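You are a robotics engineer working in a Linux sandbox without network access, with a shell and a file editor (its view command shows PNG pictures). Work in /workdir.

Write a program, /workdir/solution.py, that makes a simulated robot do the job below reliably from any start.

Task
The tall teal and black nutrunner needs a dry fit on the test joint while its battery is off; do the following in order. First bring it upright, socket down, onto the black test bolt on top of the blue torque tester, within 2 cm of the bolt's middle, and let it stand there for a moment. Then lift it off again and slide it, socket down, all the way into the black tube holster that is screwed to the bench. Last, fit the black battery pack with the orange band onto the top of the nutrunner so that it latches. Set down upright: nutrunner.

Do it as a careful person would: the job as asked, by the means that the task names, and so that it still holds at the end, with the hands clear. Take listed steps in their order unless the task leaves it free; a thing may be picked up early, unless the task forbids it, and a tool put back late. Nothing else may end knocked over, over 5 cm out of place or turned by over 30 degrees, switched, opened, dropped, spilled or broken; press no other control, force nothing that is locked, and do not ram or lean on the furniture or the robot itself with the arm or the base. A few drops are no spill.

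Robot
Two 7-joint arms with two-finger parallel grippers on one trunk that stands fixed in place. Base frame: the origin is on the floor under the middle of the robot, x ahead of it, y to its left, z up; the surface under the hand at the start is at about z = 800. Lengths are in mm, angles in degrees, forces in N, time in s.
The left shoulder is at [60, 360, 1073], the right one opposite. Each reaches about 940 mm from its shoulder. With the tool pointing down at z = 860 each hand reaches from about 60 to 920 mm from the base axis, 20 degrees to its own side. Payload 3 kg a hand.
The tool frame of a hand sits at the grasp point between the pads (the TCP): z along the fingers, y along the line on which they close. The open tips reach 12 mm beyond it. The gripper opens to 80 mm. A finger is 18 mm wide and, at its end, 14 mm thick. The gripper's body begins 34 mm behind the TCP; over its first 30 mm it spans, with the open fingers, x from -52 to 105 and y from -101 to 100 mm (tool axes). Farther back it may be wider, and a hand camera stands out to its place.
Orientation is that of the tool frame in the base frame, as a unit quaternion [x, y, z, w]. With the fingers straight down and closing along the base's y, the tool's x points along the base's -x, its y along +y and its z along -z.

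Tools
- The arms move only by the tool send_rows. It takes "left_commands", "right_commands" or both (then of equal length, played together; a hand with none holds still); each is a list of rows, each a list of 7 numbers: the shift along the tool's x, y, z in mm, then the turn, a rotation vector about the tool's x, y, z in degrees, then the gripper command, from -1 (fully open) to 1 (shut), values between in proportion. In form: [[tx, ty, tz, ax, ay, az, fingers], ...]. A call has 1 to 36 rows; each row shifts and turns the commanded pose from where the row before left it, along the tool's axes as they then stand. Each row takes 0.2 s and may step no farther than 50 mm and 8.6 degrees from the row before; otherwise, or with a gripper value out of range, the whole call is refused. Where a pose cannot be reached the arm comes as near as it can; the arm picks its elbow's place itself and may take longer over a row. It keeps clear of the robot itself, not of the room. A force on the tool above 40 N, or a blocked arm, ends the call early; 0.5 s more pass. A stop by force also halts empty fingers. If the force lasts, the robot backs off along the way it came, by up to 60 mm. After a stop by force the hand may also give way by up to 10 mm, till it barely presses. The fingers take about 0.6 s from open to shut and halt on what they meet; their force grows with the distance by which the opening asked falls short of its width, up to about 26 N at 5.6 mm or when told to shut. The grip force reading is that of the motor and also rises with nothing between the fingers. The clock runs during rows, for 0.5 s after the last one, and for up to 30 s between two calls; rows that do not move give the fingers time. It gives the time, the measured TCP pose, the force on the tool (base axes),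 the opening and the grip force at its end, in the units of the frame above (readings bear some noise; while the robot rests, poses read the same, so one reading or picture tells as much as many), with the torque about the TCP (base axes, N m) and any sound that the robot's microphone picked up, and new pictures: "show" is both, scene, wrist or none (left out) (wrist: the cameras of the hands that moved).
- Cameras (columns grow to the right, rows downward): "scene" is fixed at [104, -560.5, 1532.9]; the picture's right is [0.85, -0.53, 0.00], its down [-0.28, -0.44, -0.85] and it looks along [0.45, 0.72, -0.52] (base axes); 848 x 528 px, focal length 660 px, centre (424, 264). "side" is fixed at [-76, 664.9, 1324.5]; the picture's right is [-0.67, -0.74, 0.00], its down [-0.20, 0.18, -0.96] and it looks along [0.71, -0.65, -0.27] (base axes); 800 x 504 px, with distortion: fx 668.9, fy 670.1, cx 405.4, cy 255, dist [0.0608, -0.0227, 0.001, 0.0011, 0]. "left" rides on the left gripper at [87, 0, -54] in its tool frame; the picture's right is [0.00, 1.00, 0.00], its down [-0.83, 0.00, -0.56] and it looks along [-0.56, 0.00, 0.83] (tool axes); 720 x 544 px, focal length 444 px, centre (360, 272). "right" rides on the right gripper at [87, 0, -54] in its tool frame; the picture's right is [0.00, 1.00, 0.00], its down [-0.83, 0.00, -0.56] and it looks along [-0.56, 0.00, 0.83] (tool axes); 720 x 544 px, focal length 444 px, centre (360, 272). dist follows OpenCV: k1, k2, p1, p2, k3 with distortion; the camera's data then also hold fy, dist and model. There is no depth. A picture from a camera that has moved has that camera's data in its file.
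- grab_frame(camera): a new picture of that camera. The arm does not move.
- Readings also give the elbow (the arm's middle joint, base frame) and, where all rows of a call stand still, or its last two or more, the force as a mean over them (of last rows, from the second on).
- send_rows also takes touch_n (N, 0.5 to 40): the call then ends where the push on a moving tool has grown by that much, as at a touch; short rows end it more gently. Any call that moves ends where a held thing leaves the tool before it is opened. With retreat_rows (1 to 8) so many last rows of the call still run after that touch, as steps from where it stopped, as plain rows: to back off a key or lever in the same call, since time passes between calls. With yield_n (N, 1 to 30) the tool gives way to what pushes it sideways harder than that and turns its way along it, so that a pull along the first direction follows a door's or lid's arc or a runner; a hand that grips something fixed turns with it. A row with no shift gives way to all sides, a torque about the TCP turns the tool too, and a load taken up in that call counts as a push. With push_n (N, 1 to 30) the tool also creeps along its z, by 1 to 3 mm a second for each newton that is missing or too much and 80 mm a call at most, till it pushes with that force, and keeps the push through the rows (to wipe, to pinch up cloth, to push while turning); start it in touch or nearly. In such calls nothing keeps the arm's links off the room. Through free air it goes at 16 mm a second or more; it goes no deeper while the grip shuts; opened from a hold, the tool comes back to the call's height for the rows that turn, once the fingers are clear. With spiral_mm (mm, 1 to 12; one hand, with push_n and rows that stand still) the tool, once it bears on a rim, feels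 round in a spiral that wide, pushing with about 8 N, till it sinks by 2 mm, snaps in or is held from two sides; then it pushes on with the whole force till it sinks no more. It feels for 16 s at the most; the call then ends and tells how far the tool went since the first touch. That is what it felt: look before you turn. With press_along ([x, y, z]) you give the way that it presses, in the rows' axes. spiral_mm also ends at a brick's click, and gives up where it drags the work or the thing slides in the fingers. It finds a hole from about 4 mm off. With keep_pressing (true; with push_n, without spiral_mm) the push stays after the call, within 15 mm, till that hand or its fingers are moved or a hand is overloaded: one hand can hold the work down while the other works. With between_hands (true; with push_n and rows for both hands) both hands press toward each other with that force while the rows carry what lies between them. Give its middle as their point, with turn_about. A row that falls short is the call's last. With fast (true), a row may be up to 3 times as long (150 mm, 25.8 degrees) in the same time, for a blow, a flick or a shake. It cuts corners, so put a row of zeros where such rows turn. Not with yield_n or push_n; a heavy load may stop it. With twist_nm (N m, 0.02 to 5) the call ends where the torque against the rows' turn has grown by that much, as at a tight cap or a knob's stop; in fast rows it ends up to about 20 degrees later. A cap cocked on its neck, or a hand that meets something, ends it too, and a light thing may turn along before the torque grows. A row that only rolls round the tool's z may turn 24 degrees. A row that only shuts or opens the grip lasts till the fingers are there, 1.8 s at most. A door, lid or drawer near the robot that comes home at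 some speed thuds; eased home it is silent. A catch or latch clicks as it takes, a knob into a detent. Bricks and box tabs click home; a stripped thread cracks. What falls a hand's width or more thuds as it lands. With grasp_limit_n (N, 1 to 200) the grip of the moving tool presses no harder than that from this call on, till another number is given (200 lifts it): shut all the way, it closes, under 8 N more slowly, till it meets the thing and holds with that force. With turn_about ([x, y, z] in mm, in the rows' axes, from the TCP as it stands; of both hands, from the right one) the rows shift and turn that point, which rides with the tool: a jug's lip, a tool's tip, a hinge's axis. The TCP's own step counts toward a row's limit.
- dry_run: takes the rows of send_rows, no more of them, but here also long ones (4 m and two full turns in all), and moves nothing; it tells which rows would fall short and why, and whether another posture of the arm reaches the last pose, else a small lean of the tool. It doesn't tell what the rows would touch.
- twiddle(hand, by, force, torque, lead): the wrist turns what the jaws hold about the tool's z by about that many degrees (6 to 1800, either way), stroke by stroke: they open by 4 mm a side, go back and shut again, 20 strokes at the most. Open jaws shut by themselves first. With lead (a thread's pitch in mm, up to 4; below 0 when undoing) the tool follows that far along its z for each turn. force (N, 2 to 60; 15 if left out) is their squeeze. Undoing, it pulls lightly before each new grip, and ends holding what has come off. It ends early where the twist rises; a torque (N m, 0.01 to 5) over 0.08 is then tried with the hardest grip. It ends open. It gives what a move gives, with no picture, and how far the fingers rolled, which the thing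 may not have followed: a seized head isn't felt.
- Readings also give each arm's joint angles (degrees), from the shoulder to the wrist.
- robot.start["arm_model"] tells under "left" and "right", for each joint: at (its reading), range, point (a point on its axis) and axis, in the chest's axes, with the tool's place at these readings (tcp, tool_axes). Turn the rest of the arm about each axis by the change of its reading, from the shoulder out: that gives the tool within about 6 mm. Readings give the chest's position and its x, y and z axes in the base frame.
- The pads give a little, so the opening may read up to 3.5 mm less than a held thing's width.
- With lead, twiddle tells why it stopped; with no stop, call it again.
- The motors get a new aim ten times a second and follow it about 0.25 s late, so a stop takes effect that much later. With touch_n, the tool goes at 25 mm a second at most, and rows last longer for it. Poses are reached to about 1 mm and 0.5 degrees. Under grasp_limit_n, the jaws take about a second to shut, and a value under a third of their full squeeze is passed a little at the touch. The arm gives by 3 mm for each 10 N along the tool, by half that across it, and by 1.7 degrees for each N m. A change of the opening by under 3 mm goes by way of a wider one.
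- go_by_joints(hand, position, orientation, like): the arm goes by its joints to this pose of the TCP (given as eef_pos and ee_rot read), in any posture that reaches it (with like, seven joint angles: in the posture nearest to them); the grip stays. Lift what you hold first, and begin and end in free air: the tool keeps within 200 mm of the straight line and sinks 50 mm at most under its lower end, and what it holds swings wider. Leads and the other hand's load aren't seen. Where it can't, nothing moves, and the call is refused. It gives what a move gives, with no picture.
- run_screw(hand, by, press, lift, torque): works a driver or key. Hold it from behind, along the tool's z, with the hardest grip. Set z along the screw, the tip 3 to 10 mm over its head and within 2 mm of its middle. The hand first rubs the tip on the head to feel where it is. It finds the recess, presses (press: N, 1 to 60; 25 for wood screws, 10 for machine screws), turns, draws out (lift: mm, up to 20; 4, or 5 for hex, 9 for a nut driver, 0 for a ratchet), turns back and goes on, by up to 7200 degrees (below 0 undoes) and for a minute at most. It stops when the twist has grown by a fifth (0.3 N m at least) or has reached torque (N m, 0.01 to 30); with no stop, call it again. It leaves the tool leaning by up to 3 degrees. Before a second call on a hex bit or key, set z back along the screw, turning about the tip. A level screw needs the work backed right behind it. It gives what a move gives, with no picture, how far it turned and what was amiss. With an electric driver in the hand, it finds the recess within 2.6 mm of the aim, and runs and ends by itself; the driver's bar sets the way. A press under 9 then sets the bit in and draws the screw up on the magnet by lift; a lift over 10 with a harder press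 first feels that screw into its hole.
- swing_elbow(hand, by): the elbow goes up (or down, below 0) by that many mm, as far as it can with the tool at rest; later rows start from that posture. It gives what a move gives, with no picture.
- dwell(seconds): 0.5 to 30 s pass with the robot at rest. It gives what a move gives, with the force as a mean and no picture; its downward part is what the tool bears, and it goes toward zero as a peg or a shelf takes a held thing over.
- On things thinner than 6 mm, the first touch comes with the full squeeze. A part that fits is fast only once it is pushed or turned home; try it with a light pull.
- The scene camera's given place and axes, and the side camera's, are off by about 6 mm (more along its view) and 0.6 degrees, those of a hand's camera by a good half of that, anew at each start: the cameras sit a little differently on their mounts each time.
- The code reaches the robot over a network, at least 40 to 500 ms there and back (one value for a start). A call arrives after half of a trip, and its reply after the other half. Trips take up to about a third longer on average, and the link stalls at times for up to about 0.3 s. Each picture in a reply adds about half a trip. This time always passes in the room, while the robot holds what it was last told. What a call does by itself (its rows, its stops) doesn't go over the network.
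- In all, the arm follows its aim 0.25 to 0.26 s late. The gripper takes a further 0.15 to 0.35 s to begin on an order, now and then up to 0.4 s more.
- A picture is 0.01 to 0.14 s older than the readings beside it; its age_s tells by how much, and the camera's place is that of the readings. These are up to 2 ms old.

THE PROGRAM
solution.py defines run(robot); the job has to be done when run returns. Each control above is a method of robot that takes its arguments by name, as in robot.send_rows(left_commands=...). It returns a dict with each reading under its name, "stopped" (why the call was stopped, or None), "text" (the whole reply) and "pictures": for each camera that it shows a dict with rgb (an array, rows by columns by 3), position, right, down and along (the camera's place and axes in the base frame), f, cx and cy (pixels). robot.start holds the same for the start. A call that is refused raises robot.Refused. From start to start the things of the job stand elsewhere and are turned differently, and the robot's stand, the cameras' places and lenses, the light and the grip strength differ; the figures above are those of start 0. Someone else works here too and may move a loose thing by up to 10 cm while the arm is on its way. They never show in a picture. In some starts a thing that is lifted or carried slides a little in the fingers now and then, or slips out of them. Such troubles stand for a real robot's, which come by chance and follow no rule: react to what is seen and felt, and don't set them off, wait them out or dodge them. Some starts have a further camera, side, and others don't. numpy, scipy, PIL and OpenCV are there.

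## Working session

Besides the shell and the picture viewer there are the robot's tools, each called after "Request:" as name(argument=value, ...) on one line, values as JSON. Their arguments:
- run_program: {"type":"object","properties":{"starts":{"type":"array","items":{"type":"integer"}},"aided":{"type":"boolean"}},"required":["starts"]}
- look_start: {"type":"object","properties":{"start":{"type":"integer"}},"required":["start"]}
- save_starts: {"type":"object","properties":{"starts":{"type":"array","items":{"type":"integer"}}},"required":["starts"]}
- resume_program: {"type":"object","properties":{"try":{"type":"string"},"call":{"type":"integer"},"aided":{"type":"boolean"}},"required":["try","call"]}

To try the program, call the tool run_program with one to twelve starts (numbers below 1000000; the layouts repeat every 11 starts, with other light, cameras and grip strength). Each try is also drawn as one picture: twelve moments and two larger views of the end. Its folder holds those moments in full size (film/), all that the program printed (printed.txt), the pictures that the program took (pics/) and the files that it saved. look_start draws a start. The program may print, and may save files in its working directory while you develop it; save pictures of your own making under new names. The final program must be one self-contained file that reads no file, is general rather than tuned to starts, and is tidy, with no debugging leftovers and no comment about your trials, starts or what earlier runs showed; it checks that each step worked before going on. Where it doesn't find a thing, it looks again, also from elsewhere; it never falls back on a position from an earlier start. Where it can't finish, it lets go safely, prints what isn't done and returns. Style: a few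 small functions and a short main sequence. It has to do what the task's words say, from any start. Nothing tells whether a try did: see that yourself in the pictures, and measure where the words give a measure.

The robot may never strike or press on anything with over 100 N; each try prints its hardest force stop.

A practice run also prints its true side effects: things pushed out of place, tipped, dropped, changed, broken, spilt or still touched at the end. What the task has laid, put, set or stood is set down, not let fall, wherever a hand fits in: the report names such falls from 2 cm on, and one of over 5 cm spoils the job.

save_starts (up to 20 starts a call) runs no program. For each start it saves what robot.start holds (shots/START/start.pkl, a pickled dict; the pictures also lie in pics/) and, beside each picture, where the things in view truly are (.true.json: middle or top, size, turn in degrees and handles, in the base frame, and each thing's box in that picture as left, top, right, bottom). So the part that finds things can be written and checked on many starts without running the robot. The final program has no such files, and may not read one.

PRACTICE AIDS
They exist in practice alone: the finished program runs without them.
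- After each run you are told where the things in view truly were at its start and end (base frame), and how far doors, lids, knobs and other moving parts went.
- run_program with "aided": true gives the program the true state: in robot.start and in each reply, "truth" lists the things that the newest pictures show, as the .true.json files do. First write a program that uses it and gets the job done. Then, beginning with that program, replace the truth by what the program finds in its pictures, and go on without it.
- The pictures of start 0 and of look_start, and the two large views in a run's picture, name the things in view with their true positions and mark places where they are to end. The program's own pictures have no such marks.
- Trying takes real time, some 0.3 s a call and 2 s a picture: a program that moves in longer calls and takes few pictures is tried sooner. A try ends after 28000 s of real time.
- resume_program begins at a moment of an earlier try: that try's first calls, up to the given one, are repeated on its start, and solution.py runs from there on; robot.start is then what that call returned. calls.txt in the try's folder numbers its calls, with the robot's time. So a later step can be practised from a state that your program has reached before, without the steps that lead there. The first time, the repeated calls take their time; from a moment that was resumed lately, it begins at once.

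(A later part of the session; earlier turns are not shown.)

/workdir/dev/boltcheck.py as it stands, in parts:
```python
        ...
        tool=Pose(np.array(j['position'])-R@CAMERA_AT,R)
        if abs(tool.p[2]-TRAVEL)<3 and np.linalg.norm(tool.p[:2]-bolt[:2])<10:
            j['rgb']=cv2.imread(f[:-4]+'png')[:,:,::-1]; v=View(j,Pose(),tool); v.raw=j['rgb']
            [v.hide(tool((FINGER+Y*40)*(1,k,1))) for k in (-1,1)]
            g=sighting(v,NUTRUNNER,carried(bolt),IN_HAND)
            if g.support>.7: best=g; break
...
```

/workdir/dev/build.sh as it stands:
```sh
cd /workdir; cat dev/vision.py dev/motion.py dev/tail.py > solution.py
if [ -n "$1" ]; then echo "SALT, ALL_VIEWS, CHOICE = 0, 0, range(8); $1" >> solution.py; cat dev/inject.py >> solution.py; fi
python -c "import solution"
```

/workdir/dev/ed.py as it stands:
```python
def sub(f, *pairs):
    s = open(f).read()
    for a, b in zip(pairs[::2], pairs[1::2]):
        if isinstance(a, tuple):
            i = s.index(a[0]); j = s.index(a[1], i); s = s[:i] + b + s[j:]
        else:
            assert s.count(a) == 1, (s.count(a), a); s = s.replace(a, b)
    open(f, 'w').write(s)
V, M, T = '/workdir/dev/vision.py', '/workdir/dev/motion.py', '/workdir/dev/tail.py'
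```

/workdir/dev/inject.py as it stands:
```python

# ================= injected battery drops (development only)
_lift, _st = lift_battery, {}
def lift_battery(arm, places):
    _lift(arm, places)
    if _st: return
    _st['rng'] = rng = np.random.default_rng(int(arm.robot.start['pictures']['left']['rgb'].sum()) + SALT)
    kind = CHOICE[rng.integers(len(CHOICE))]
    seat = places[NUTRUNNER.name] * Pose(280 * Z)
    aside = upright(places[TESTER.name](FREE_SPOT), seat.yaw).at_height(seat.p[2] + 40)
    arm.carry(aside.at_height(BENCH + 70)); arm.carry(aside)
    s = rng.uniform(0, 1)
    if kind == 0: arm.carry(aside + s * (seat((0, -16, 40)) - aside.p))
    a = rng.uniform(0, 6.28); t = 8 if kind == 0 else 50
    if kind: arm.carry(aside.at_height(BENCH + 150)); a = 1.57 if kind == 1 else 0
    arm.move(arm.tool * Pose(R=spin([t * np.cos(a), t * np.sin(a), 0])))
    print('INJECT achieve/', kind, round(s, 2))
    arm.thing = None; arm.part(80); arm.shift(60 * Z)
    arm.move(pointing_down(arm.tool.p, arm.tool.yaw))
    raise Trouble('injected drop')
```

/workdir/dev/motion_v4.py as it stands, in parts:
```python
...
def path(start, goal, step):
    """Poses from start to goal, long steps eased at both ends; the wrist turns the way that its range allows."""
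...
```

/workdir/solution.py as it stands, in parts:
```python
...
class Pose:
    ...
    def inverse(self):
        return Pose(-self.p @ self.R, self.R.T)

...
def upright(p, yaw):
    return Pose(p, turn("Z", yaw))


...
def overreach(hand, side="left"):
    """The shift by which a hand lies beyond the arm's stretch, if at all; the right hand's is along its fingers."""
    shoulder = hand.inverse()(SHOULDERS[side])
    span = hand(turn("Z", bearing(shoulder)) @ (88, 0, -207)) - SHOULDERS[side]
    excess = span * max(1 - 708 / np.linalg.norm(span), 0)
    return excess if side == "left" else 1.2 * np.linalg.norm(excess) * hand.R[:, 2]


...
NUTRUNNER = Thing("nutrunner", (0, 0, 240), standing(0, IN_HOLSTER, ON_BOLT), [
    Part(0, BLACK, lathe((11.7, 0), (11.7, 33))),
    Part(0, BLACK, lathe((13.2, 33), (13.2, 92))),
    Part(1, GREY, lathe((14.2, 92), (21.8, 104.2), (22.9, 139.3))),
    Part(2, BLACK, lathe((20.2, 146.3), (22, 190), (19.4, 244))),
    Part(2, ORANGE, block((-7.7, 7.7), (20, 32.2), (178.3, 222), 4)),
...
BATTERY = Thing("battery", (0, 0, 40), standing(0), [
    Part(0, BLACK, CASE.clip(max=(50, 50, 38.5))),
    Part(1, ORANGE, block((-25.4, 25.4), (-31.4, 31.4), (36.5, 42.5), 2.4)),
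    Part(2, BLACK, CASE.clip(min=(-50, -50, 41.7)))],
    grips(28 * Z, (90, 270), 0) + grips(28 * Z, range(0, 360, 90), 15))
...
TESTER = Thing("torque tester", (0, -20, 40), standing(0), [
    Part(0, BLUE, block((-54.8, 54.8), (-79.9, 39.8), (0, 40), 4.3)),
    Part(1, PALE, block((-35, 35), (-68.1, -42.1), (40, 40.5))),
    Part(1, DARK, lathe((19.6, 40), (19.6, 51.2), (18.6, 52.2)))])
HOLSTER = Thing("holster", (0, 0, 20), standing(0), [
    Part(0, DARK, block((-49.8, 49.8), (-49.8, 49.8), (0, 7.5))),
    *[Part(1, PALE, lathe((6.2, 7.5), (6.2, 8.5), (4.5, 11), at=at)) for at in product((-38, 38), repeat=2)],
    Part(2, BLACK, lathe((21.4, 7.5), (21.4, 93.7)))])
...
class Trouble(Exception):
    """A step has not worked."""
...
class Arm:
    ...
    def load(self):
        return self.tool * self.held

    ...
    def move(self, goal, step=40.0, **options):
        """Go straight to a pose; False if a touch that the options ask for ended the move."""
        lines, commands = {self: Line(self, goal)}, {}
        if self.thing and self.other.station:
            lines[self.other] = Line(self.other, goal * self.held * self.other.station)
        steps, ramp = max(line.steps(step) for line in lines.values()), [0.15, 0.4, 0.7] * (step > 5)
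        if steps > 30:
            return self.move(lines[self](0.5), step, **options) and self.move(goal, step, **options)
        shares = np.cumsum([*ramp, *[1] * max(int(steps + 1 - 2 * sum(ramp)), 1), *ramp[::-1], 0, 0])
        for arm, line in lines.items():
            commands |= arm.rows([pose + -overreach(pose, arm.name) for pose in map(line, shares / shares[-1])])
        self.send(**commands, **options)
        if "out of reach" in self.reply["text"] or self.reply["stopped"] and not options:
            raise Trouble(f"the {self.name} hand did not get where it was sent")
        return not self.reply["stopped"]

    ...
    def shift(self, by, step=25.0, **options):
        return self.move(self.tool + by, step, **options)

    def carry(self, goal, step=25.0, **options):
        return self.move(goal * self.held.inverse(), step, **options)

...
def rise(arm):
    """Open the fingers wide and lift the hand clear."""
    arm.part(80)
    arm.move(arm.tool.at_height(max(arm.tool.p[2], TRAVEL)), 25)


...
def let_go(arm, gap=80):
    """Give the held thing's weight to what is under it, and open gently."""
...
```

View /workdir/pics/a.png

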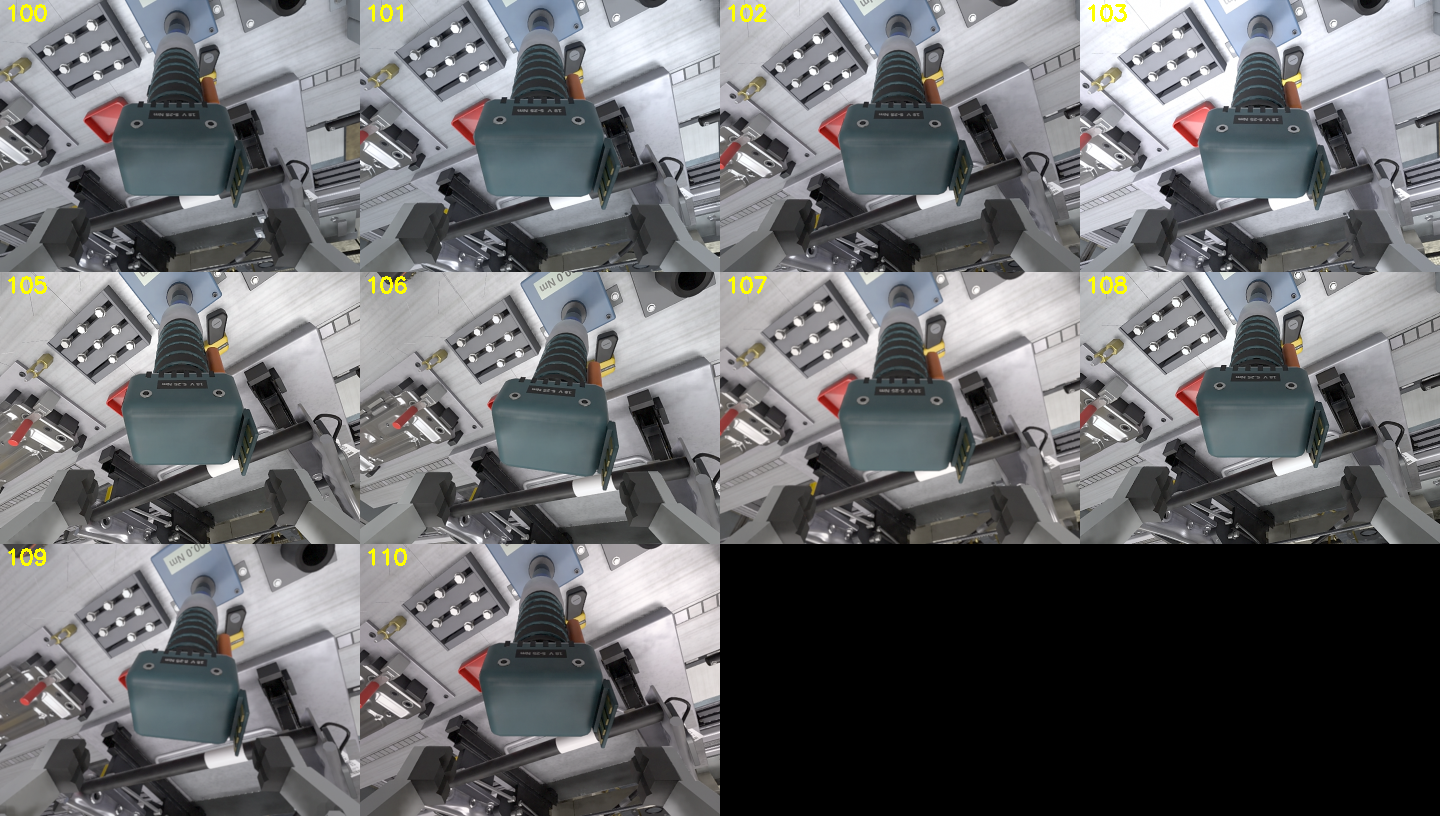

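```bash
cd /workdir; sed -i 's/abs(tool.p\[2\]-TRAVEL)<3 and np.linalg.norm(tool.p\[:2\]-bolt\[:2\])<10/abs(tool.p[2]-TRAVEL)<15 and np.linalg.norm(tool.p[:2]-bolt[:2])<40/; s/g=sighting(v,NUTRUNNER,carried(bolt),IN_HAND)/g=best_of(sighting(v,NUTRUNNER,carried(bolt)+o,IN_HAND) for o in np.r_[np.zeros((1,3)),5*np.eye(3),-5*np.eye(3)])/' dev/boltcheck.py; python dev/boltcheck.py 044_start104
```

```text
104 075 dwell at 134.8 support 0.82 foot-bolt [-7.1  4.  -1.8] tilt 0.5
```

View /workdir/pics/a.png

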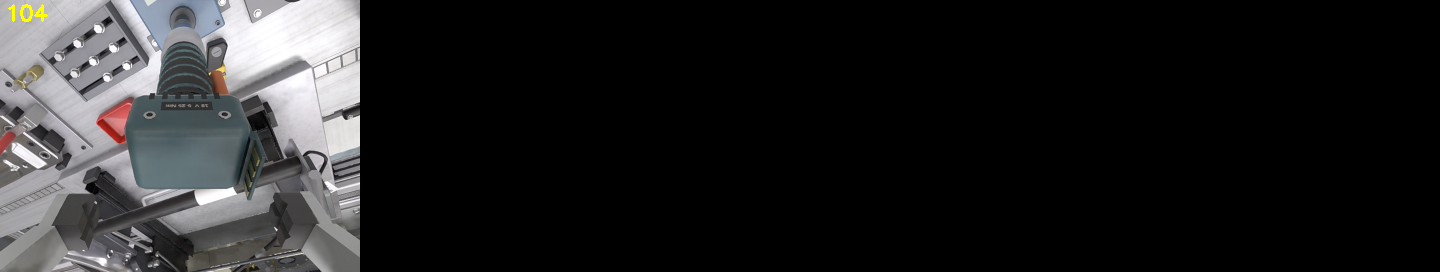

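```bash
cd /workdir; cp solution.py dev/final_044.py; cat > dev/inject2.py <<'E'

# ================= staged moves of things after they were sighted (development only)
_take, _st = take_hold, {}
def take_hold(arm, places, thing, pose):
    if thing.name not in _st:
        _st[thing.name] = 1
        rng = _st.setdefault('rng', np.random.default_rng(int(arm.robot.start['pictures']['left']['rgb'].sum())))
        back = arm.tool
        _take(arm, places, thing, pose)
        t, h = places[TESTER.name].p, places[HOLSTER.name].p
        while True:
            a, d = rng.uniform(0, 6.28), rng.choice([25, 60, 100, 100])
            goal = upright(arm.load.p + (d * np.cos(a), d * np.sin(a), 0), arm.load.yaw + rng.uniform(-25, 25))
            p = goal.p
            if 355 < p[0] < t[0] - 115 and np.linalg.norm(overreach(goal * arm.held.inverse())) == 0 and (thing is BATTERY or np.linalg.norm(p[:2] - t[:2] - (-220, -225)) > 90) and (thing is NUTRUNNER or p[0] < t[0] - 135): break
        print('INJECT achieve/', thing.name[:3], d, goal.p[:2].round().astype(int))
        arm.shift(2 * Z, 1)
        arm.carry(goal + 2 * Z, 8)
        arm.shift(-10 * Z, 1, touch_n=3)
        let_go(arm); rise(arm); arm.move(back)
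    _take(arm, places, thing, pose)
E
cat > /tmp/e.py <<'E'
import sys; sys.path.insert(0,'/workdir/dev')
from ed import *
sub(M, '''            raise Trouble(f"the {self.name} hand did not get where it was sent")
''','''            raise Trouble(f"a move fell short ({self.reply['stopped'] or 'out of reach'})")
''')
E
python /tmp/e.py; sh dev/build.sh; cat dev/inject2.py >> solution.py; python -c "import solution"
```

```text
(no output)
```

Request:
run_program(starts=[41,42,43,44,45,46,47,48,49,50,51], aided=true)

```text
start 41: the program ran to its end; ended at 557 s after 208 calls; force stops 0; side effects: none; picture: runs/045_start41/film.png
truly, at the start (base frame, mm): cordless nutrunner middle [450.0, -23.0, 940.0], turned 119.0 degrees; torque tester middle [680.0, 75.0, 826.0], turned -90.0 degrees; tool holster top [720.0, 220.0, 812.0], turned -90.0 degrees; direction switch middle [441.0, 6.0, 1062.0], slid to 0.0 (shut 0.0, open 12.0); nutrunner trigger middle [426.0, -36.0, 1000.0], slid to -0.0 (shut 0.0, open 6.0); battery pack middle [480.0, -150.0, 826.0], turned -90.0 degrees; left nest clamp middle [705.0, -319.0, 882.0], turned to 0.0 degrees (shut 0.0, open 100.0); pallet switch middle [675.0, 405.0, 882.0], turned to 0.0 degrees (shut 0.0, open 90.0); alignment pin middle [645.0, -250.0, 827.0], turned -70.0 degrees; alignment pin middle [645.0, -215.0, 827.0], turned -90.0 degrees; flange bolt middle [645.0, -135.0, 826.0], turned -44.0 degrees; emergency stop button middle [770.0, 390.0, 898.0], slid to 0.0 (shut 0.0, open 8.0); flange bolt middle [645.0, -90.0, 826.0], turned -67.0 degrees; flange bolt middle [680.0, -135.0, 826.0], turned 25.0 degrees
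truly, at the end (base frame, mm): cordless nutrunner middle [721.0, 221.0, 954.0], turned -22.0 degrees; torque tester middle [680.0, 75.0, 826.0], turned -90.0 degrees; tool holster top [720.0, 220.0, 812.0], turned -90.0 degrees; battery pack middle [722.0, 224.0, 1120.0], turned -22.0 degrees; direction switch middle [746.0, 207.0, 1076.0], slid to 0.2 (shut 0.0, open 12.0); nutrunner trigger middle [731.0, 247.0, 1014.0], slid to -0.0 (shut 0.0, open 6.0); left nest clamp middle [705.0, -319.0, 882.0], turned to 0.0 degrees (shut 0.0, open 100.0); seat pan middle [729.0, -560.0, 843.0], turned -90.0 degrees; alignment pin middle [645.0, -250.0, 827.0], turned -70.0 degrees; pallet switch middle [675.0, 405.0, 882.0], turned to 0.0 degrees (shut 0.0, open 90.0); alignment pin middle [645.0, -215.0, 827.0], turned -90.0 degrees; emergency stop button middle [770.0, 390.0, 898.0], slid to 0.0 (shut 0.0, open 8.0); test bolt middle [700.0, 75.0, 856.0], turned to 0.0 degrees (shut 0.0, open 790.0)
truly, parts that move: direction switch slides from 0 (shut) to 12 (open) mm: 0 at the start, 0 to 0.2 on the way, 0.2 at the end; nutrunner trigger slides from 0 (shut) to 6 (open) mm: -0 at the start, -0 to -0 on the way, -0 at the end; left nest clamp turns from 0 (shut) to 100 (open) degrees: 0 at the start, 0 to 0 on the way, 0 at the end; pallet switch turns from 0 (shut) to 90 (open) degrees: 0 at the start, 0 to 0 on the way, 0 at the end; emergency stop button slides from 0 (shut) to 8 (open) mm: 0 at the start, 0 to 0 on the way, 0 at the end; test bolt turns from 0 (shut) to 790 (open) degrees: 0 at the start, 0 to 0 on the way, 0 at the end; scanner trigger slides from 0 (shut) to 4 (open) mm: -0 at the start, -0 to -0 on the way, -0 at the end; slide switch turns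 from 0 (shut) to 90 (open) degrees: 0 at the start, 0 to 0 on the way, 0 at the end
                                                                                                                                                                                                                                                                                                                                                                                                                                                                                                                                                                                                                                                                                                                                                                                                                                                                                                                                                                                                                                                                                                                                                                                                                                                                                                                                                                                                                                                                                                                                                                                                                                                                                                                                                                                                                                                                                                                                                                                                                                                                                                                                                                                                                                                                                                                                                                                                           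                                                                                                                                                                                RETURNED

start 42: the program ran to its end; ended at 508 s after 203 calls; force stops 0; side effects: none; picture: runs/045_start42/film.png
truly, at the start (base frame, mm): cordless nutrunner middle [543.0, 344.0, 940.0], turned -151.0 degrees; torque tester middle [730.0, 125.0, 826.0], turned -90.0 degrees; tool holster top [770.0, 270.0, 812.0], turned -90.0 degrees; direction switch middle [514.0, 335.0, 1062.0], slid to 0.0 (shut 0.0, open 12.0); pallet switch middle [725.0, 455.0, 882.0], turned to 0.0 degrees (shut 0.0, open 90.0); slide switch middle [725.0, 545.0, 882.0], turned to 0.0 degrees (shut 0.0, open 90.0); clamp switch middle [725.0, 635.0, 882.0], turned to 0.0 degrees (shut 0.0, open 90.0); emergency stop button middle [820.0, 440.0, 898.0], slid to 0.0 (shut 0.0, open 8.0); battery pack middle [530.0, -100.0, 826.0], turned -90.0 degrees; flange bolt middle [695.0, -40.0, 826.0], turned -67.0 degrees; flange bolt middle [695.0, 5.0, 826.0], turned -90.0 degrees
truly, at the end (base frame, mm): cordless nutrunner middle [771.0, 270.0, 955.0], turned -23.0 degrees; torque tester middle [730.0, 125.0, 826.0], turned -90.0 degrees; tool holster top [770.0, 270.0, 812.0], turned -90.0 degrees; battery pack middle [773.0, 270.0, 1121.0], turned -23.0 degrees; direction switch middle [798.0, 253.0, 1076.0], slid to 0.0 (shut 0.0, open 12.0); nutrunner trigger middle [783.0, 295.0, 1015.0], slid to -0.0 (shut 0.0, open 6.0); seat pan middle [779.0, -510.0, 843.0], turned -90.0 degrees; left nest clamp middle [755.0, -270.0, 882.0], turned to 0.0 degrees (shut 0.0, open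 100.0); pallet switch middle [725.0, 455.0, 882.0], turned to 0.0 degrees (shut 0.0, open 90.0); right nest clamp middle [755.0, -751.0, 882.0], turned to 0.0 degrees (shut 0.0, open 100.0); test bolt middle [750.0, 125.0, 856.0], turned to 0.0 degrees (shut 0.0, open 790.0); emergency stop button middle [820.0, 440.0, 898.0], slid to 0.0 (shut 0.0, open 8.0); alignment pin middle [695.0, -200.0, 827.0], turned -70.0 degrees
truly, parts that move: direction switch slides from 0 (shut) to 12 (open) mm: 0 at the start, 0 to 0.1 on the way, 0 at the end; pallet switch turns from 0 (shut) to 90 (open) degrees: 0 at the start, 0 to 0 on the way, 0 at the end; slide switch turns from 0 (shut) to 90 (open) degrees: 0 at the start, 0 to 0 on the way, 0 at the end; clamp switch turns from 0 (shut) to 90 (open) degrees: 0 at the start, 0 to 0 on the way, 0 at the end; emergency stop button slides from 0 (shut) to 8 (open) mm: 0 at the start, 0 to 0 on the way, 0 at the end; left nest clamp turns from 0 (shut) to 100 (open) degrees: 0 at the start, 0 to 0 on the way, 0 at the end; right nest clamp turns from 0 (shut) to 100 (open) degrees: 0 at the start, 0 to 0 on the way, 0 at the end; nutrunner trigger slides from 0 (shut) to 6 (open) mm: -0 at the start, -0 to -0 on the way, -0 at the end
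                                                                                                                                                                                                                                                                                                                                                                                                                                                                                                                                                                                                                                                                                                                                                                                                                                                                                                                                                                                                                                                                                                                                                                                                                                                                                                                                                                                                                                                                                                                                                                                                                                                                                                                                                                                                                                                                                                                                                                                                                                                                                                                                                                                                                                                                                                                                                                                                                                                                                                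                                                                                           RETURNED

start 43: the program ran to its end; ended at 1193 s after 450 calls; force stops 1, the hardest at 40 N; side effects: none; picture: runs/045_start43/film.png
truly, at the start (base frame, mm): cordless nutrunner middle [586.0, 94.0, 940.0], turned -107.0 degrees; torque tester middle [680.0, 75.0, 826.0], turned -90.0 degrees; tool holster top [720.0, 220.0, 812.0], turned -90.0 degrees; nutrunner trigger middle [612.0, 86.0, 1000.0], slid to -0.0 (shut 0.0, open 6.0); battery pack middle [480.0, -150.0, 826.0], turned -90.0 degrees; flange bolt middle [645.0, -135.0, 826.0], turned -44.0 degrees; flange bolt middle [645.0, -90.0, 826.0], turned -67.0 degrees; left nest clamp middle [705.0, -319.0, 882.0], turned to 0.0 degrees (shut 0.0, open 100.0); flange bolt middle [680.0, -135.0, 826.0], turned 25.0 degrees; flange bolt middle [645.0, -45.0, 826.0], turned -90.0 degrees; pallet switch middle [675.0, 405.0, 882.0], turned to 0.0 degrees (shut 0.0, open 90.0); flange bolt middle [680.0, -90.0, 826.0], turned 2.0 degrees; alignment pin middle [645.0, -215.0, 827.0], turned -90.0 degrees; alignment pin middle [645.0, -250.0, 827.0], turned -70.0 degrees; flange bolt middle [680.0, -45.0, 826.0], turned -21.0 degrees; bolt tray middle [680.0, -90.0, 818.0], turned -90.0 degrees
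truly, at the end (base frame, mm): cordless nutrunner middle [721.0, 221.0, 955.0], turned -23.0 degrees; torque tester middle [680.0, 75.0, 826.0], turned -90.0 degrees; tool holster top [720.0, 220.0, 812.0], turned -90.0 degrees; battery pack middle [722.0, 223.0, 1121.0], turned -23.0 degrees; direction switch middle [747.0, 205.0, 1077.0], slid to 0.4 (shut 0.0, open 12.0); nutrunner trigger middle [732.0, 246.0, 1015.0], slid to -0.0 (shut 0.0, open 6.0); left nest clamp middle [705.0, -319.0, 882.0], turned to 0.0 degrees (shut 0.0, open 100.0); seat pan middle [729.0, -560.0, 843.0], turned -90.0 degrees; alignment pin middle [645.0, -250.0, 827.0], turned -70.0 degrees; pallet switch middle [675.0, 405.0, 882.0], turned to 0.0 degrees (shut 0.0, open 90.0); alignment pin middle [645.0, -215.0, 827.0], turned -90.0 degrees; emergency stop button middle [770.0, 390.0, 898.0], slid to 0.0 (shut 0.0, open 8.0); test bolt middle [700.0, 75.0, 856.0], turned to -0.0 degrees (shut 0.0, open 790.0); right nest clamp middle [705.0, -801.0, 882.0], turned to 0.0 degrees (shut 0.0, open 100.0)
truly, parts that move: nutrunner trigger slides from 0 (shut) to 6 (open) mm: -0 at the start, -0 to -0 on the way, -0 at the end; left nest clamp turns from 0 (shut) to 100 (open) degrees: 0 at the start, 0 to 0 on the way, 0 at the end; pallet switch turns from 0 (shut) to 90 (open) degrees: 0 at the start, 0 to 0 on the way, 0 at the end; right nest clamp turns from 0 (shut) to 100 (open) degrees: 0 at the start, 0 to 0 on the way, 0 at the end; direction switch slides from 0 (shut) to 12 (open) mm: 0 at the start, 0 to 0.4 on the way, 0.4 at the end; test bolt turns from 0 (shut) to 790 (open) degrees: 0 at the start, 0 to 0 on the way, -0 at the end; emergency stop button slides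 from 0 (shut) to 8 (open) mm: 0 at the start, 0 to 0 on the way, 0 at the end; scanner trigger slides from 0 (shut) to 4 (open) mm: -0 at the start, -0 to -0 on the way, -0 at the end
                                                                                                                                                                                                                                                                                                                                                                                                                                                                                                                                                                                                                                                                                                                                                                                                                                                                                                                                                                                                                                                                                                                                                                                                                                                                                                                                                                                                                                                                                                                                                                                                                                                                                                                                                                                                                                                                                                                                                                                                                                                                                                                                                                                                                                                                                                       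                                                                                                                                                                                                                                                                                    RETURNED

start 44: the program ran to its end; ended at 502 s after 197 calls; force stops 0; side effects: none; picture: runs/045_start44/film.png
truly, at the start (base frame, mm): cordless nutrunner middle [418.0, 140.0, 940.0], turned -103.0 degrees; torque tester middle [680.0, 75.0, 826.0], turned -90.0 degrees; tool holster top [720.0, 220.0, 812.0], turned -90.0 degrees; nutrunner trigger middle [444.0, 134.0, 1000.0], slid to -0.0 (shut 0.0, open 6.0); flange bolt middle [645.0, -90.0, 826.0], turned -67.0 degrees; flange bolt middle [645.0, -135.0, 826.0], turned -44.0 degrees; flange bolt middle [645.0, -45.0, 826.0], turned -90.0 degrees; flange bolt middle [680.0, -90.0, 826.0], turned 2.0 degrees; flange bolt middle [680.0, -135.0, 826.0], turned 25.0 degrees; flange bolt middle [680.0, -45.0, 826.0], turned -21.0 degrees; flange bolt middle [715.0, -90.0, 826.0], turned 71.0 degrees; battery pack middle [480.0, -150.0, 826.0], turned -90.0 degrees; left nest clamp middle [705.0, -320.0, 882.0], turned to 0.0 degrees (shut 0.0, open 100.0); bolt tray middle [680.0, -90.0, 818.0], turned -90.0 degrees; flange bolt middle [715.0, -45.0, 826.0], turned 48.0 degrees; alignment pin middle [645.0, -215.0, 827.0], turned -90.0 degrees
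truly, at the end (base frame, mm): cordless nutrunner middle [721.0, 220.0, 955.0], turned -23.0 degrees; torque tester middle [680.0, 75.0, 826.0], turned -90.0 degrees; tool holster top [720.0, 220.0, 812.0], turned -90.0 degrees; battery pack middle [723.0, 221.0, 1121.0], turned -23.0 degrees; direction switch middle [748.0, 203.0, 1077.0], slid to 0.0 (shut 0.0, open 12.0); nutrunner trigger middle [733.0, 245.0, 1015.0], slid to -0.0 (shut 0.0, open 6.0); left nest clamp middle [705.0, -320.0, 882.0], turned to 0.0 degrees (shut 0.0, open 100.0); seat pan middle [729.0, -560.0, 843.0], turned -90.0 degrees; alignment pin middle [645.0, -250.0, 827.0], turned -70.0 degrees; pallet switch middle [675.0, 405.0, 882.0], turned to 0.0 degrees (shut 0.0, open 90.0); alignment pin middle [645.0, -215.0, 827.0], turned -90.0 degrees; test bolt middle [700.0, 75.0, 856.0], turned to -0.0 degrees (shut 0.0, open 790.0); emergency stop button middle [770.0, 390.0, 898.0], slid to 0.0 (shut 0.0, open 8.0); right nest clamp middle [705.0, -801.0, 882.0], turned to 0.0 degrees (shut 0.0, open 100.0)
truly, parts that move: nutrunner trigger slides from 0 (shut) to 6 (open) mm: -0 at the start, -0 to -0 on the way, -0 at the end; left nest clamp turns from 0 (shut) to 100 (open) degrees: 0 at the start, 0 to 0 on the way, 0 at the end; right nest clamp turns from 0 (shut) to 100 (open) degrees: 0 at the start, 0 to 0 on the way, 0 at the end; pallet switch turns from 0 (shut) to 90 (open) degrees: 0 at the start, 0 to 0 on the way, 0 at the end; direction switch slides from 0 (shut) to 12 (open) mm: 0 at the start, 0 to 0 on the way, 0 at the end; test bolt turns from 0 (shut) to 790 (open) degrees: 0 at the start, 0 to 0 on the way, -0 at the end; emergency stop button slides from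 0 (shut) to 8 (open) mm: 0 at the start, 0 to 0 on the way, 0 at the end; scanner trigger slides from 0 (shut) to 4 (open) mm: -0 at the start, -0 to -0 on the way, -0 at the end
                                                                                                                                                                                                                                                                                                                                                                                                                                                                                                                                                                                                                                                                                                                                                                                                                                                                                                                                                                                                                                                                                                                                                                                                                                                                                                                                                                                                                                                                                                                                                                                                                                                                                                                                                                                                                                                                                                                                                                                                                                                                                                                                                                                                                                                                                                            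                                                                                                                                                                                                                                                                               RETURNED

start 45: the program ran to its end; ended at 767 s after 168 calls; force stops 0; side effects: bolt was pushed out of place; bolt was pushed out of place; picture: runs/045_start45/film.png
truly, at the start (base frame, mm): cordless nutrunner middle [606.0, 155.0, 940.0], turned -34.0 degrees; torque tester middle [680.0, 125.0, 826.0], turned -90.0 degrees; tool holster top [720.0, 270.0, 812.0], turned -90.0 degrees; direction switch middle [627.0, 134.0, 1062.0], slid to 0.0 (shut 0.0, open 12.0); nutrunner trigger middle [621.0, 177.0, 1000.0], slid to -0.0 (shut 0.0, open 6.0); left nest clamp middle [705.0, -269.0, 882.0], turned to 0.0 degrees (shut 0.0, open 100.0); alignment pin middle [645.0, -200.0, 827.0], turned -70.0 degrees; alignment pin middle [645.0, -165.0, 827.0], turned -90.0 degrees; flange bolt middle [645.0, -85.0, 826.0], turned -44.0 degrees; pallet switch middle [675.0, 455.0, 882.0], turned to 0.0 degrees (shut 0.0, open 90.0); flange bolt middle [680.0, -85.0, 826.0], turned 25.0 degrees; flange bolt middle [645.0, -40.0, 826.0], turned -67.0 degrees; flange bolt middle [680.0, -40.0, 826.0], turned 2.0 degrees; flange bolt middle [715.0, -40.0, 826.0], turned 71.0 degrees; battery pack middle [480.0, -100.0, 826.0], turned -90.0 degrees; bolt tray middle [680.0, -40.0, 818.0], turned -90.0 degrees
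truly, at the end (base frame, mm): cordless nutrunner middle [582.0, -44.0, 843.0], turned 18.0 degrees; torque tester middle [680.0, 125.0, 826.0], turned -90.0 degrees; tool holster top [720.0, 270.0, 812.0], turned -90.0 degrees; seat pan middle [729.0, -510.0, 843.0], turned -90.0 degrees; left nest clamp middle [705.0, -269.0, 882.0], turned to 0.0 degrees (shut 0.0, open 100.0); alignment pin middle [645.0, -200.0, 827.0], turned -70.0 degrees
truly, parts that move: direction switch slides from 0 (shut) to 12 (open) mm: 0 at the start, 0 to 7.1 on the way, 7.1 at the end; nutrunner trigger slides from 0 (shut) to 6 (open) mm: -0 at the start, -0 to -0 on the way, -0 at the end; left nest clamp turns from 0 (shut) to 100 (open) degrees: 0 at the start, 0 to 0 on the way, 0 at the end; pallet switch turns from 0 (shut) to 90 (open) degrees: 0 at the start, 0 to 0 on the way, 0 at the end; right nest clamp turns from 0 (shut) to 100 (open) degrees: 0 at the start, 0 to 0 on the way, 0 at the end; emergency stop button slides from 0 (shut) to 8 (open) mm: 0 at the start, 0 to 0 on the way, 0 at the end; slide switch turns from 0 (shut) to 90 (open) degrees: 0 at the start, 0 to 0 on the way, 0 at the end; test bolt turns from 0 (shut) to 790 (open) degrees: 0 at the start, 0 to 0 on the way, 0 at the end
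                                                                                                                                                                                                                                                                                                                                                                                                                                                                                                                                                                                                                                                                                                                                                                                                                                                                                                                                                                                                                                                                                                                                                                                                                                                                                                                                                                                                                                                                                                                                                                                                                                                                                                                                                                                                                                                                                                                                                                                                                                                                                                                                                                                                                                                                                                                                                                                                                                                                                                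                                                                                           RETURNED

start 46: the program ran to its end; ended at 734 s after 275 calls; force stops 0; side effects: none; picture: runs/045_start46/film.png
truly, at the start (base frame, mm): cordless nutrunner middle [357.0, 190.0, 940.0], turned 133.0 degrees; torque tester middle [630.0, 75.0, 826.0], turned -90.0 degrees; tool holster top [670.0, 220.0, 812.0], turned -90.0 degrees; direction switch middle [341.0, 216.0, 1062.0], slid to 0.0 (shut 0.0, open 12.0); nutrunner trigger middle [337.0, 172.0, 1000.0], slid to -0.0 (shut 0.0, open 6.0); pallet switch middle [625.0, 405.0, 882.0], turned to 0.0 degrees (shut 0.0, open 90.0); flange bolt middle [595.0, -90.0, 826.0], turned -67.0 degrees; flange bolt middle [595.0, -135.0, 826.0], turned -44.0 degrees; flange bolt middle [630.0, -90.0, 826.0], turned 2.0 degrees; flange bolt middle [595.0, -45.0, 826.0], turned -90.0 degrees; flange bolt middle [630.0, -135.0, 826.0], turned 25.0 degrees; flange bolt middle [630.0, -45.0, 826.0], turned -21.0 degrees; flange bolt middle [665.0, -90.0, 826.0], turned 71.0 degrees; flange bolt middle [665.0, -45.0, 826.0], turned 48.0 degrees; slide switch middle [625.0, 495.0, 882.0], turned to 0.0 degrees (shut 0.0, open 90.0); test bolt middle [650.0, 75.0, 856.0], turned to 0.0 degrees (shut 0.0, open 790.0)
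truly, at the end (base frame, mm): cordless nutrunner middle [670.0, 221.0, 954.0], turned -22.0 degrees; torque tester middle [630.0, 75.0, 826.0], turned -90.0 degrees; tool holster top [670.0, 220.0, 812.0], turned -90.0 degrees; battery pack middle [671.0, 223.0, 1120.0], turned -22.0 degrees; nutrunner trigger middle [681.0, 247.0, 1014.0], slid to -0.0 (shut 0.0, open 6.0); left nest clamp middle [655.0, -320.0, 882.0], turned to 0.0 degrees (shut 0.0, open 100.0); seat pan middle [679.0, -560.0, 843.0], turned -90.0 degrees; alignment pin middle [595.0, -250.0, 827.0], turned -70.0 degrees; pallet switch middle [625.0, 405.0, 882.0], turned to 0.0 degrees (shut 0.0, open 90.0); alignment pin middle [595.0, -215.0, 827.0], turned -90.0 degrees; emergency stop button middle [720.0, 390.0, 898.0], slid to 0.0 (shut 0.0, open 8.0); test bolt middle [650.0, 75.0, 856.0], turned to -0.0 degrees (shut 0.0, open 790.0)
truly, parts that move: direction switch slides from 0 (shut) to 12 (open) mm: 0 at the start, 0 to 0 on the way, 0 at the end; nutrunner trigger slides from 0 (shut) to 6 (open) mm: -0 at the start, -0 to -0 on the way, -0 at the end; pallet switch turns from 0 (shut) to 90 (open) degrees: 0 at the start, 0 to 0 on the way, 0 at the end; slide switch turns from 0 (shut) to 90 (open) degrees: 0 at the start, 0 to 0 on the way, 0 at the end; test bolt turns from 0 (shut) to 790 (open) degrees: 0 at the start, 0 to 0 on the way, -0 at the end; left nest clamp turns from 0 (shut) to 100 (open) degrees: 0 at the start, 0 to 0 on the way, 0 at the end; emergency stop button slides from 0 (shut) to 8 (open) mm: 0 at the start, 0 to 0 on the way, 0 at the end; scanner trigger slides from 0 (shut) to 4 (open) mm: -0 at the start, -0 to -0 on the way, -0 at the end
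                                                                                                                                                                                                                                                                                                                                                                                                                                                                                                                                                                                                                                                                                                                                                                                                                                                                                                                                                                                                                                                                                                                                                                                                                                                                                                                                                                                                                                                                                                                                                                                                                                                                                                                                                                                                                                                                                                                                                                                                                                                                                                                                                                                                                                                                                                                                                                                                                                                                                                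                                                                                           RETURNED

start 47: the program ran to its end; ended at 590 s after 226 calls; force stops 0; side effects: none; picture: runs/045_start47/film.png
truly, at the start (base frame, mm): cordless nutrunner middle [489.0, 30.0, 940.0], turned 113.0 degrees; torque tester middle [730.0, 75.0, 826.0], turned -90.0 degrees; tool holster top [770.0, 220.0, 812.0], turned -90.0 degrees; direction switch middle [483.0, 59.0, 1062.0], slid to 0.0 (shut 0.0, open 12.0); nutrunner trigger middle [464.0, 19.0, 1000.0], slid to -0.0 (shut 0.0, open 6.0)
truly, at the end (base frame, mm): cordless nutrunner middle [771.0, 221.0, 955.0], turned -24.0 degrees; torque tester middle [730.0, 75.0, 826.0], turned -90.0 degrees; tool holster top [770.0, 220.0, 812.0], turned -90.0 degrees; battery pack middle [771.0, 222.0, 1121.0], turned -24.0 degrees; direction switch middle [796.0, 204.0, 1077.0], slid to 0.1 (shut 0.0, open 12.0); nutrunner trigger middle [782.0, 246.0, 1014.0], slid to -0.0 (shut 0.0, open 6.0); left nest clamp middle [755.0, -319.0, 882.0], turned to 0.0 degrees (shut 0.0, open 100.0); seat pan middle [779.0, -560.0, 843.0], turned -90.0 degrees; pallet switch middle [725.0, 405.0, 882.0], turned to 0.0 degrees (shut 0.0, open 90.0); alignment pin middle [695.0, -250.0, 827.0], turned -70.0 degrees; emergency stop button middle [820.0, 390.0, 898.0], slid to 0.0 (shut 0.0, open 8.0); test bolt middle [750.0, 75.0, 856.0], turned to 0.0 degrees (shut 0.0, open 790.0); alignment pin middle [695.0, -215.0, 827.0], turned -90.0 degrees; right nest clamp middle [755.0, -801.0, 882.0], turned to 0.0 degrees (shut 0.0, open 100.0)
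truly, parts that move: direction switch slides from 0 (shut) to 12 (open) mm: 0 at the start, 0 to 0.1 on the way, 0.1 at the end; nutrunner trigger slides from 0 (shut) to 6 (open) mm: -0 at the start, -0 to -0 on the way, -0 at the end; left nest clamp turns from 0 (shut) to 100 (open) degrees: 0 at the start, 0 to 0 on the way, 0 at the end; right nest clamp turns from 0 (shut) to 100 (open) degrees: 0 at the start, 0 to 0 on the way, 0 at the end; test bolt turns from 0 (shut) to 790 (open) degrees: 0 at the start, 0 to 0 on the way, 0 at the end; pallet switch turns from 0 (shut) to 90 (open) degrees: 0 at the start, 0 to 0 on the way, 0 at the end; emergency stop button slides from 0 (shut) to 8 (open) mm: 0 at the start, 0 to 0 on the way, 0 at the end; scanner trigger slides from 0 (shut) to 4 (open) mm: -0 at the start, -0 to -0 on the way, -0 at the end
                                                                                                                                                                                                                                                                                                                                                                                                                                                                                                                                                                                                                                                                                                                                                                                                                                                                                                                                                                                                                                                                                                                                                                                                                                                                                                                                                                                                                                                                                                                                                                                   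                                                                                                                                                                                                                                                                                                                                                                                                                                                                                                                                                                                                                                                                                                                                                                                                                                                                                                                                                                                                        RETURNED

start 48: the program ran to its end; ended at 567 s after 216 calls; force stops 0; side effects: none; picture: runs/045_start48/film.png
truly, at the start (base frame, mm): cordless nutrunner middle [399.0, 296.0, 940.0], turned -179.0 degrees; torque tester middle [680.0, 125.0, 826.0], turned -90.0 degrees; tool holster top [720.0, 270.0, 812.0], turned -90.0 degrees; direction switch middle [369.0, 302.0, 1062.0], slid to 0.0 (shut 0.0, open 12.0); nutrunner trigger middle [399.0, 269.0, 1000.0], slid to -0.0 (shut 0.0, open 6.0)
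truly, at the end (base frame, mm): cordless nutrunner middle [721.0, 271.0, 954.0], turned -22.0 degrees; torque tester middle [680.0, 125.0, 826.0], turned -90.0 degrees; tool holster top [720.0, 270.0, 812.0], turned -90.0 degrees; battery pack middle [722.0, 273.0, 1120.0], turned -22.0 degrees; direction switch middle [747.0, 256.0, 1076.0], slid to 0.0 (shut 0.0, open 12.0); nutrunner trigger middle [731.0, 297.0, 1014.0], slid to -0.0 (shut 0.0, open 6.0); seat pan middle [729.0, -510.0, 843.0], turned -90.0 degrees; left nest clamp middle [705.0, -269.0, 882.0], turned to 0.0 degrees (shut 0.0, open 100.0); right nest clamp middle [705.0, -751.0, 882.0], turned to 0.0 degrees (shut 0.0, open 100.0); pallet switch middle [675.0, 455.0, 882.0], turned to 0.0 degrees (shut 0.0, open 90.0); emergency stop button middle [770.0, 440.0, 898.0], slid to 0.0 (shut 0.0, open 8.0); test bolt middle [700.0, 125.0, 856.0], turned to -0.0 degrees (shut 0.0, open 790.0); alignment pin middle [645.0, -200.0, 827.0], turned -70.0 degrees
truly, parts that move: direction switch slides from 0 (shut) to 12 (open) mm: 0 at the start, 0 to 0 on the way, 0 at the end; nutrunner trigger slides from 0 (shut) to 6 (open) mm: -0 at the start, -0 to -0 on the way, -0 at the end; left nest clamp turns from 0 (shut) to 100 (open) degrees: 0 at the start, 0 to 0 on the way, 0 at the end; right nest clamp turns from 0 (shut) to 100 (open) degrees: 0 at the start, 0 to 0 on the way, 0 at the end; test bolt turns from 0 (shut) to 790 (open) degrees: 0 at the start, 0 to 0 on the way, -0 at the end; pallet switch turns from 0 (shut) to 90 (open) degrees: 0 at the start, 0 to 0 on the way, 0 at the end; emergency stop button slides from 0 (shut) to 8 (open) mm: 0 at the start, 0 to 0 on the way, 0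 at the end; scanner trigger slides from 0 (shut) to 4 (open) mm: -0 at the start, -0 to -0 on the way, -0 at the end
                                                                                                                                                                                                                                                                                                                                                                                                                                                                                                                                                                                                                                                                                                                                                                                                                                                                                                                                                                                                                                                                                                                                                                                                                                                                                                                                                                                                                                                                                                                                                                                                                                                                                                                                                                                                                                                                                                                                                                                                                                                                                                                                                                                                                                                                                                                                                                          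                                                                                                                                                                                                                 RETURNED

start 49: the program ran to its end; ended at 714 s after 253 calls; force stops 0; side effects: none; picture: runs/045_start49/film.png
truly, at the start (base frame, mm): cordless nutrunner middle [582.0, 83.0, 940.0], turned 170.0 degrees; torque tester middle [730.0, 125.0, 826.0], turned -90.0 degrees; tool holster top [770.0, 270.0, 812.0], turned -90.0 degrees; direction switch middle [554.0, 94.0, 1062.0], slid to 0.0 (shut 0.0, open 12.0); nutrunner trigger middle [577.0, 56.0, 1000.0], slid to -0.0 (shut 0.0, open 6.0); left nest clamp middle [755.0, -270.0, 882.0], turned to 0.0 degrees (shut 0.0, open 100.0)
truly, at the end (base frame, mm): cordless nutrunner middle [771.0, 271.0, 953.0], turned -23.0 degrees; torque tester middle [730.0, 125.0, 826.0], turned -90.0 degrees; tool holster top [770.0, 270.0, 812.0], turned -90.0 degrees; battery pack middle [771.0, 273.0, 1119.0], turned -23.0 degrees; direction switch middle [796.0, 256.0, 1075.0], slid to 0.1 (shut 0.0, open 12.0); nutrunner trigger middle [781.0, 297.0, 1012.0], slid to -0.0 (shut 0.0, open 6.0); seat pan middle [779.0, -510.0, 843.0], turned -90.0 degrees; left nest clamp middle [755.0, -270.0, 882.0], turned to 0.0 degrees (shut 0.0, open 100.0); pallet switch middle [725.0, 455.0, 882.0], turned to 0.0 degrees (shut 0.0, open 90.0); right nest clamp middle [755.0, -751.0, 882.0], turned to 0.0 degrees (shut 0.0, open 100.0); emergency stop button middle [820.0, 440.0, 898.0], slid to 0.0 (shut 0.0, open 8.0); test bolt middle [750.0, 125.0, 856.0], turned to 0.0 degrees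 (shut 0.0, open 790.0); alignment pin middle [695.0, -200.0, 827.0], turned -70.0 degrees
truly, parts that move: direction switch slides from 0 (shut) to 12 (open) mm: 0 at the start, 0 to 0.1 on the way, 0.1 at the end; nutrunner trigger slides from 0 (shut) to 6 (open) mm: -0 at the start, -0 to -0 on the way, -0 at the end; left nest clamp turns from 0 (shut) to 100 (open) degrees: 0 at the start, 0 to 0 on the way, 0 at the end; right nest clamp turns from 0 (shut) to 100 (open) degrees: 0 at the start, 0 to 0 on the way, 0 at the end; test bolt turns from 0 (shut) to 790 (open) degrees: 0 at the start, 0 to 0 on the way, 0 at the end; pallet switch turns from 0 (shut) to 90 (open) degrees: 0 at the start, 0 to 0 on the way, 0 at the end; emergency stop button slides from 0 (shut) to 8 (open) mm: 0 at the start, 0 to 0 on the way, 0 at the end; scanner trigger slides from 0 (shut) to 4 (open) mm: -0 at the start, -0 to -0 on the way, -0 at the end
                                                                                                                                                                                                                                                                                                                                                                                                                                                                                                                                                                                                                                                                                                                                                                                                                                                                                                                                                                                                                                                                                                                                                                                                                                                                                                                                                                                                                                                                                        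                                                                                                                                                                                                                                                                                                                                                                                                                                                                                                                                                                                                                                                                                                                                                                                                                                                                                                                                                                                                                                                                                                   RETURNED

start 50: the program ran to its end; ended at 590 s after 210 calls; force stops 0; side effects: none; picture: runs/045_start50/film.png
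truly, at the start (base frame, mm): cordless nutrunner middle [490.0, -26.0, 940.0], turned 139.0 degrees; torque tester middle [680.0, 25.0, 826.0], turned -90.0 degrees; tool holster top [720.0, 170.0, 812.0], turned -90.0 degrees; pallet switch middle [675.0, 355.0, 882.0], turned to 0.0 degrees (shut 0.0, open 90.0); direction switch middle [471.0, -2.0, 1062.0], slid to 0.0 (shut 0.0, open 12.0); emergency stop button middle [770.0, 340.0, 898.0], slid to 0.0 (shut 0.0, open 8.0); nutrunner trigger middle [472.0, -47.0, 1000.0], slid to -0.0 (shut 0.0, open 6.0); slide switch middle [675.0, 445.0, 882.0], turned to 0.0 degrees (shut 0.0, open 90.0); reset button middle [765.0, 445.0, 876.0], slid to -0.0 (shut 0.0, open 4.0); clamp switch middle [675.0, 535.0, 882.0], turned to 0.0 degrees (shut 0.0, open 90.0); feeder switch middle [765.0, 535.0, 882.0], turned to 0.0 degrees (shut 0.0, open 90.0)
truly, at the end (base frame, mm): cordless nutrunner middle [721.0, 171.0, 955.0], turned -24.0 degrees; torque tester middle [680.0, 25.0, 826.0], turned -90.0 degrees; tool holster top [720.0, 170.0, 812.0], turned -90.0 degrees; battery pack middle [722.0, 173.0, 1121.0], turned -24.0 degrees; direction switch middle [746.0, 155.0, 1077.0], slid to 0.0 (shut 0.0, open 12.0); nutrunner trigger middle [732.0, 196.0, 1014.0], slid to -0.0 (shut 0.0, open 6.0); left nest clamp middle [705.0, -370.0, 882.0], turned to 0.0 degrees (shut 0.0, open 100.0); seat pan middle [729.0, -610.0, 843.0], turned -90.0 degrees; alignment pin middle [645.0, -300.0, 827.0], turned -70.0 degrees; alignment pin middle [645.0, -265.0, 827.0], turned -90.0 degrees; pallet switch middle [675.0, 355.0, 882.0], turned to 0.0 degrees (shut 0.0, open 90.0); emergency stop button middle [770.0,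 340.0, 898.0], slid to 0.0 (shut 0.0, open 8.0); test bolt middle [700.0, 25.0, 856.0], turned to -0.0 degrees (shut 0.0, open 790.0); flange bolt middle [645.0, -185.0, 826.0], turned -44.0 degrees; flange bolt middle [680.0, -185.0, 826.0], turned 25.0 degrees
truly, parts that move: pallet switch turns from 0 (shut) to 90 (open) degrees: 0 at the start, 0 to 0 on the way, 0 at the end; direction switch slides from 0 (shut) to 12 (open) mm: 0 at the start, 0 to 0 on the way, 0 at the end; emergency stop button slides from 0 (shut) to 8 (open) mm: 0 at the start, 0 to 0 on the way, 0 at the end; nutrunner trigger slides from 0 (shut) to 6 (open) mm: -0 at the start, -0 to -0 on the way, -0 at the end; slide switch turns from 0 (shut) to 90 (open) degrees: 0 at the start, 0 to 0 on the way, 0 at the end; reset button slides from 0 (shut) to 4 (open) mm: -0 at the start, -0 to -0 on the way, -0 at the end; clamp switch turns from 0 (shut) to 90 (open) degrees: 0 at the start, 0 to 0 on the way, 0 at the end; feeder switch turns from 0 (shut) to 90 (open) degrees: 0 at the start, 0 to 0 on the way, 0 at the end
                                                                                                                                                                                                                                                                                                                                                                                                                                                                                                                                                                                                                                                                                                                                                                                                                                                                                                                                                                                                                                                                                                                                                                                                                                                                                                                        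                                                                                                                                                                                                                                                                                                                                                                                                                                                                                                                                                                                                                                                                                                                                                                                                                                                                                                                                                                                                                                                                                                                                                                                                                                                                   RETURNED

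start 51: the program ran to its end; ended at 501 s after 195 calls; force stops 0; side effects: none; picture: runs/045_start51/film.png
truly, at the start (base frame, mm): cordless nutrunner middle [444.0, 192.0, 940.0], turned -100.0 degrees; torque tester middle [680.0, 75.0, 826.0], turned -90.0 degrees; tool holster top [720.0, 220.0, 812.0], turned -90.0 degrees; direction switch middle [433.0, 164.0, 1062.0], slid to 0.0 (shut 0.0, open 12.0); nutrunner trigger middle [471.0, 187.0, 1000.0], slid to -0.0 (shut 0.0, open 6.0); pallet switch middle [675.0, 405.0, 882.0], turned to 0.0 degrees (shut 0.0, open 90.0); slide switch middle [675.0, 495.0, 882.0], turned to 0.0 degrees (shut 0.0, open 90.0); emergency stop button middle [770.0, 390.0, 898.0], slid to 0.0 (shut 0.0, open 8.0); clamp switch middle [675.0, 585.0, 882.0], turned to 0.0 degrees (shut 0.0, open 90.0)
truly, at the end (base frame, mm): cordless nutrunner middle [721.0, 221.0, 954.0], turned -23.0 degrees; torque tester middle [680.0, 75.0, 826.0], turned -90.0 degrees; tool holster top [720.0, 220.0, 812.0], turned -90.0 degrees; battery pack middle [723.0, 221.0, 1120.0], turned -22.0 degrees; direction switch middle [748.0, 204.0, 1076.0], slid to 0.0 (shut 0.0, open 12.0); nutrunner trigger middle [732.0, 246.0, 1014.0], slid to -0.0 (shut 0.0, open 6.0); left nest clamp middle [705.0, -319.0, 882.0], turned to 0.0 degrees (shut 0.0, open 100.0); seat pan middle [729.0, -560.0, 843.0], turned -90.0 degrees; alignment pin middle [645.0, -250.0, 827.0], turned -70.0 degrees; pallet switch middle [675.0, 405.0, 882.0], turned to 0.0 degrees (shut 0.0, open 90.0); alignment pin middle [645.0, -215.0, 827.0], turned -90.0 degrees; test bolt middle [700.0, 75.0, 856.0], turned to 0.0 degrees (shut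 0.0, open 790.0); emergency stop button middle [770.0, 390.0, 898.0], slid to 0.0 (shut 0.0, open 8.0); right nest clamp middle [705.0, -801.0, 882.0], turned to 0.0 degrees (shut 0.0, open 100.0)
truly, parts that move: direction switch slides from 0 (shut) to 12 (open) mm: 0 at the start, 0 to 0.1 on the way, 0 at the end; nutrunner trigger slides from 0 (shut) to 6 (open) mm: -0 at the start, -0 to -0 on the way, -0 at the end; pallet switch turns from 0 (shut) to 90 (open) degrees: 0 at the start, 0 to 0 on the way, 0 at the end; slide switch turns from 0 (shut) to 90 (open) degrees: 0 at the start, 0 to 0 on the way, 0 at the end; emergency stop button slides from 0 (shut) to 8 (open) mm: 0 at the start, 0 to 0 on the way, 0 at the end; clamp switch turns from 0 (shut) to 90 (open) degrees: 0 at the start, 0 to 0 on the way, 0 at the end; left nest clamp turns from 0 (shut) to 100 (open) degrees: 0 at the start, 0 to 0 on the way, 0 at the end; right nest clamp turns from 0 (shut) to 100 (open) degrees: 0 at the start, 0 to 0 on the way, 0 at the end
                                                                                                                                                                                                                                                                                                                                                                                                                                                                                                                                                                                                                                                                                                                                                                                                                                                                                                                                                                                                                                                                                                                                                                                                                                                                                                                                                                               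                                                                                                                                                                                                                                                                                                                                                                                                                                                                                                                                                                                                                                                                                                                                                                                                                                                                                                                                                                                                                                                                                                                                                                                                            RETURNED
```

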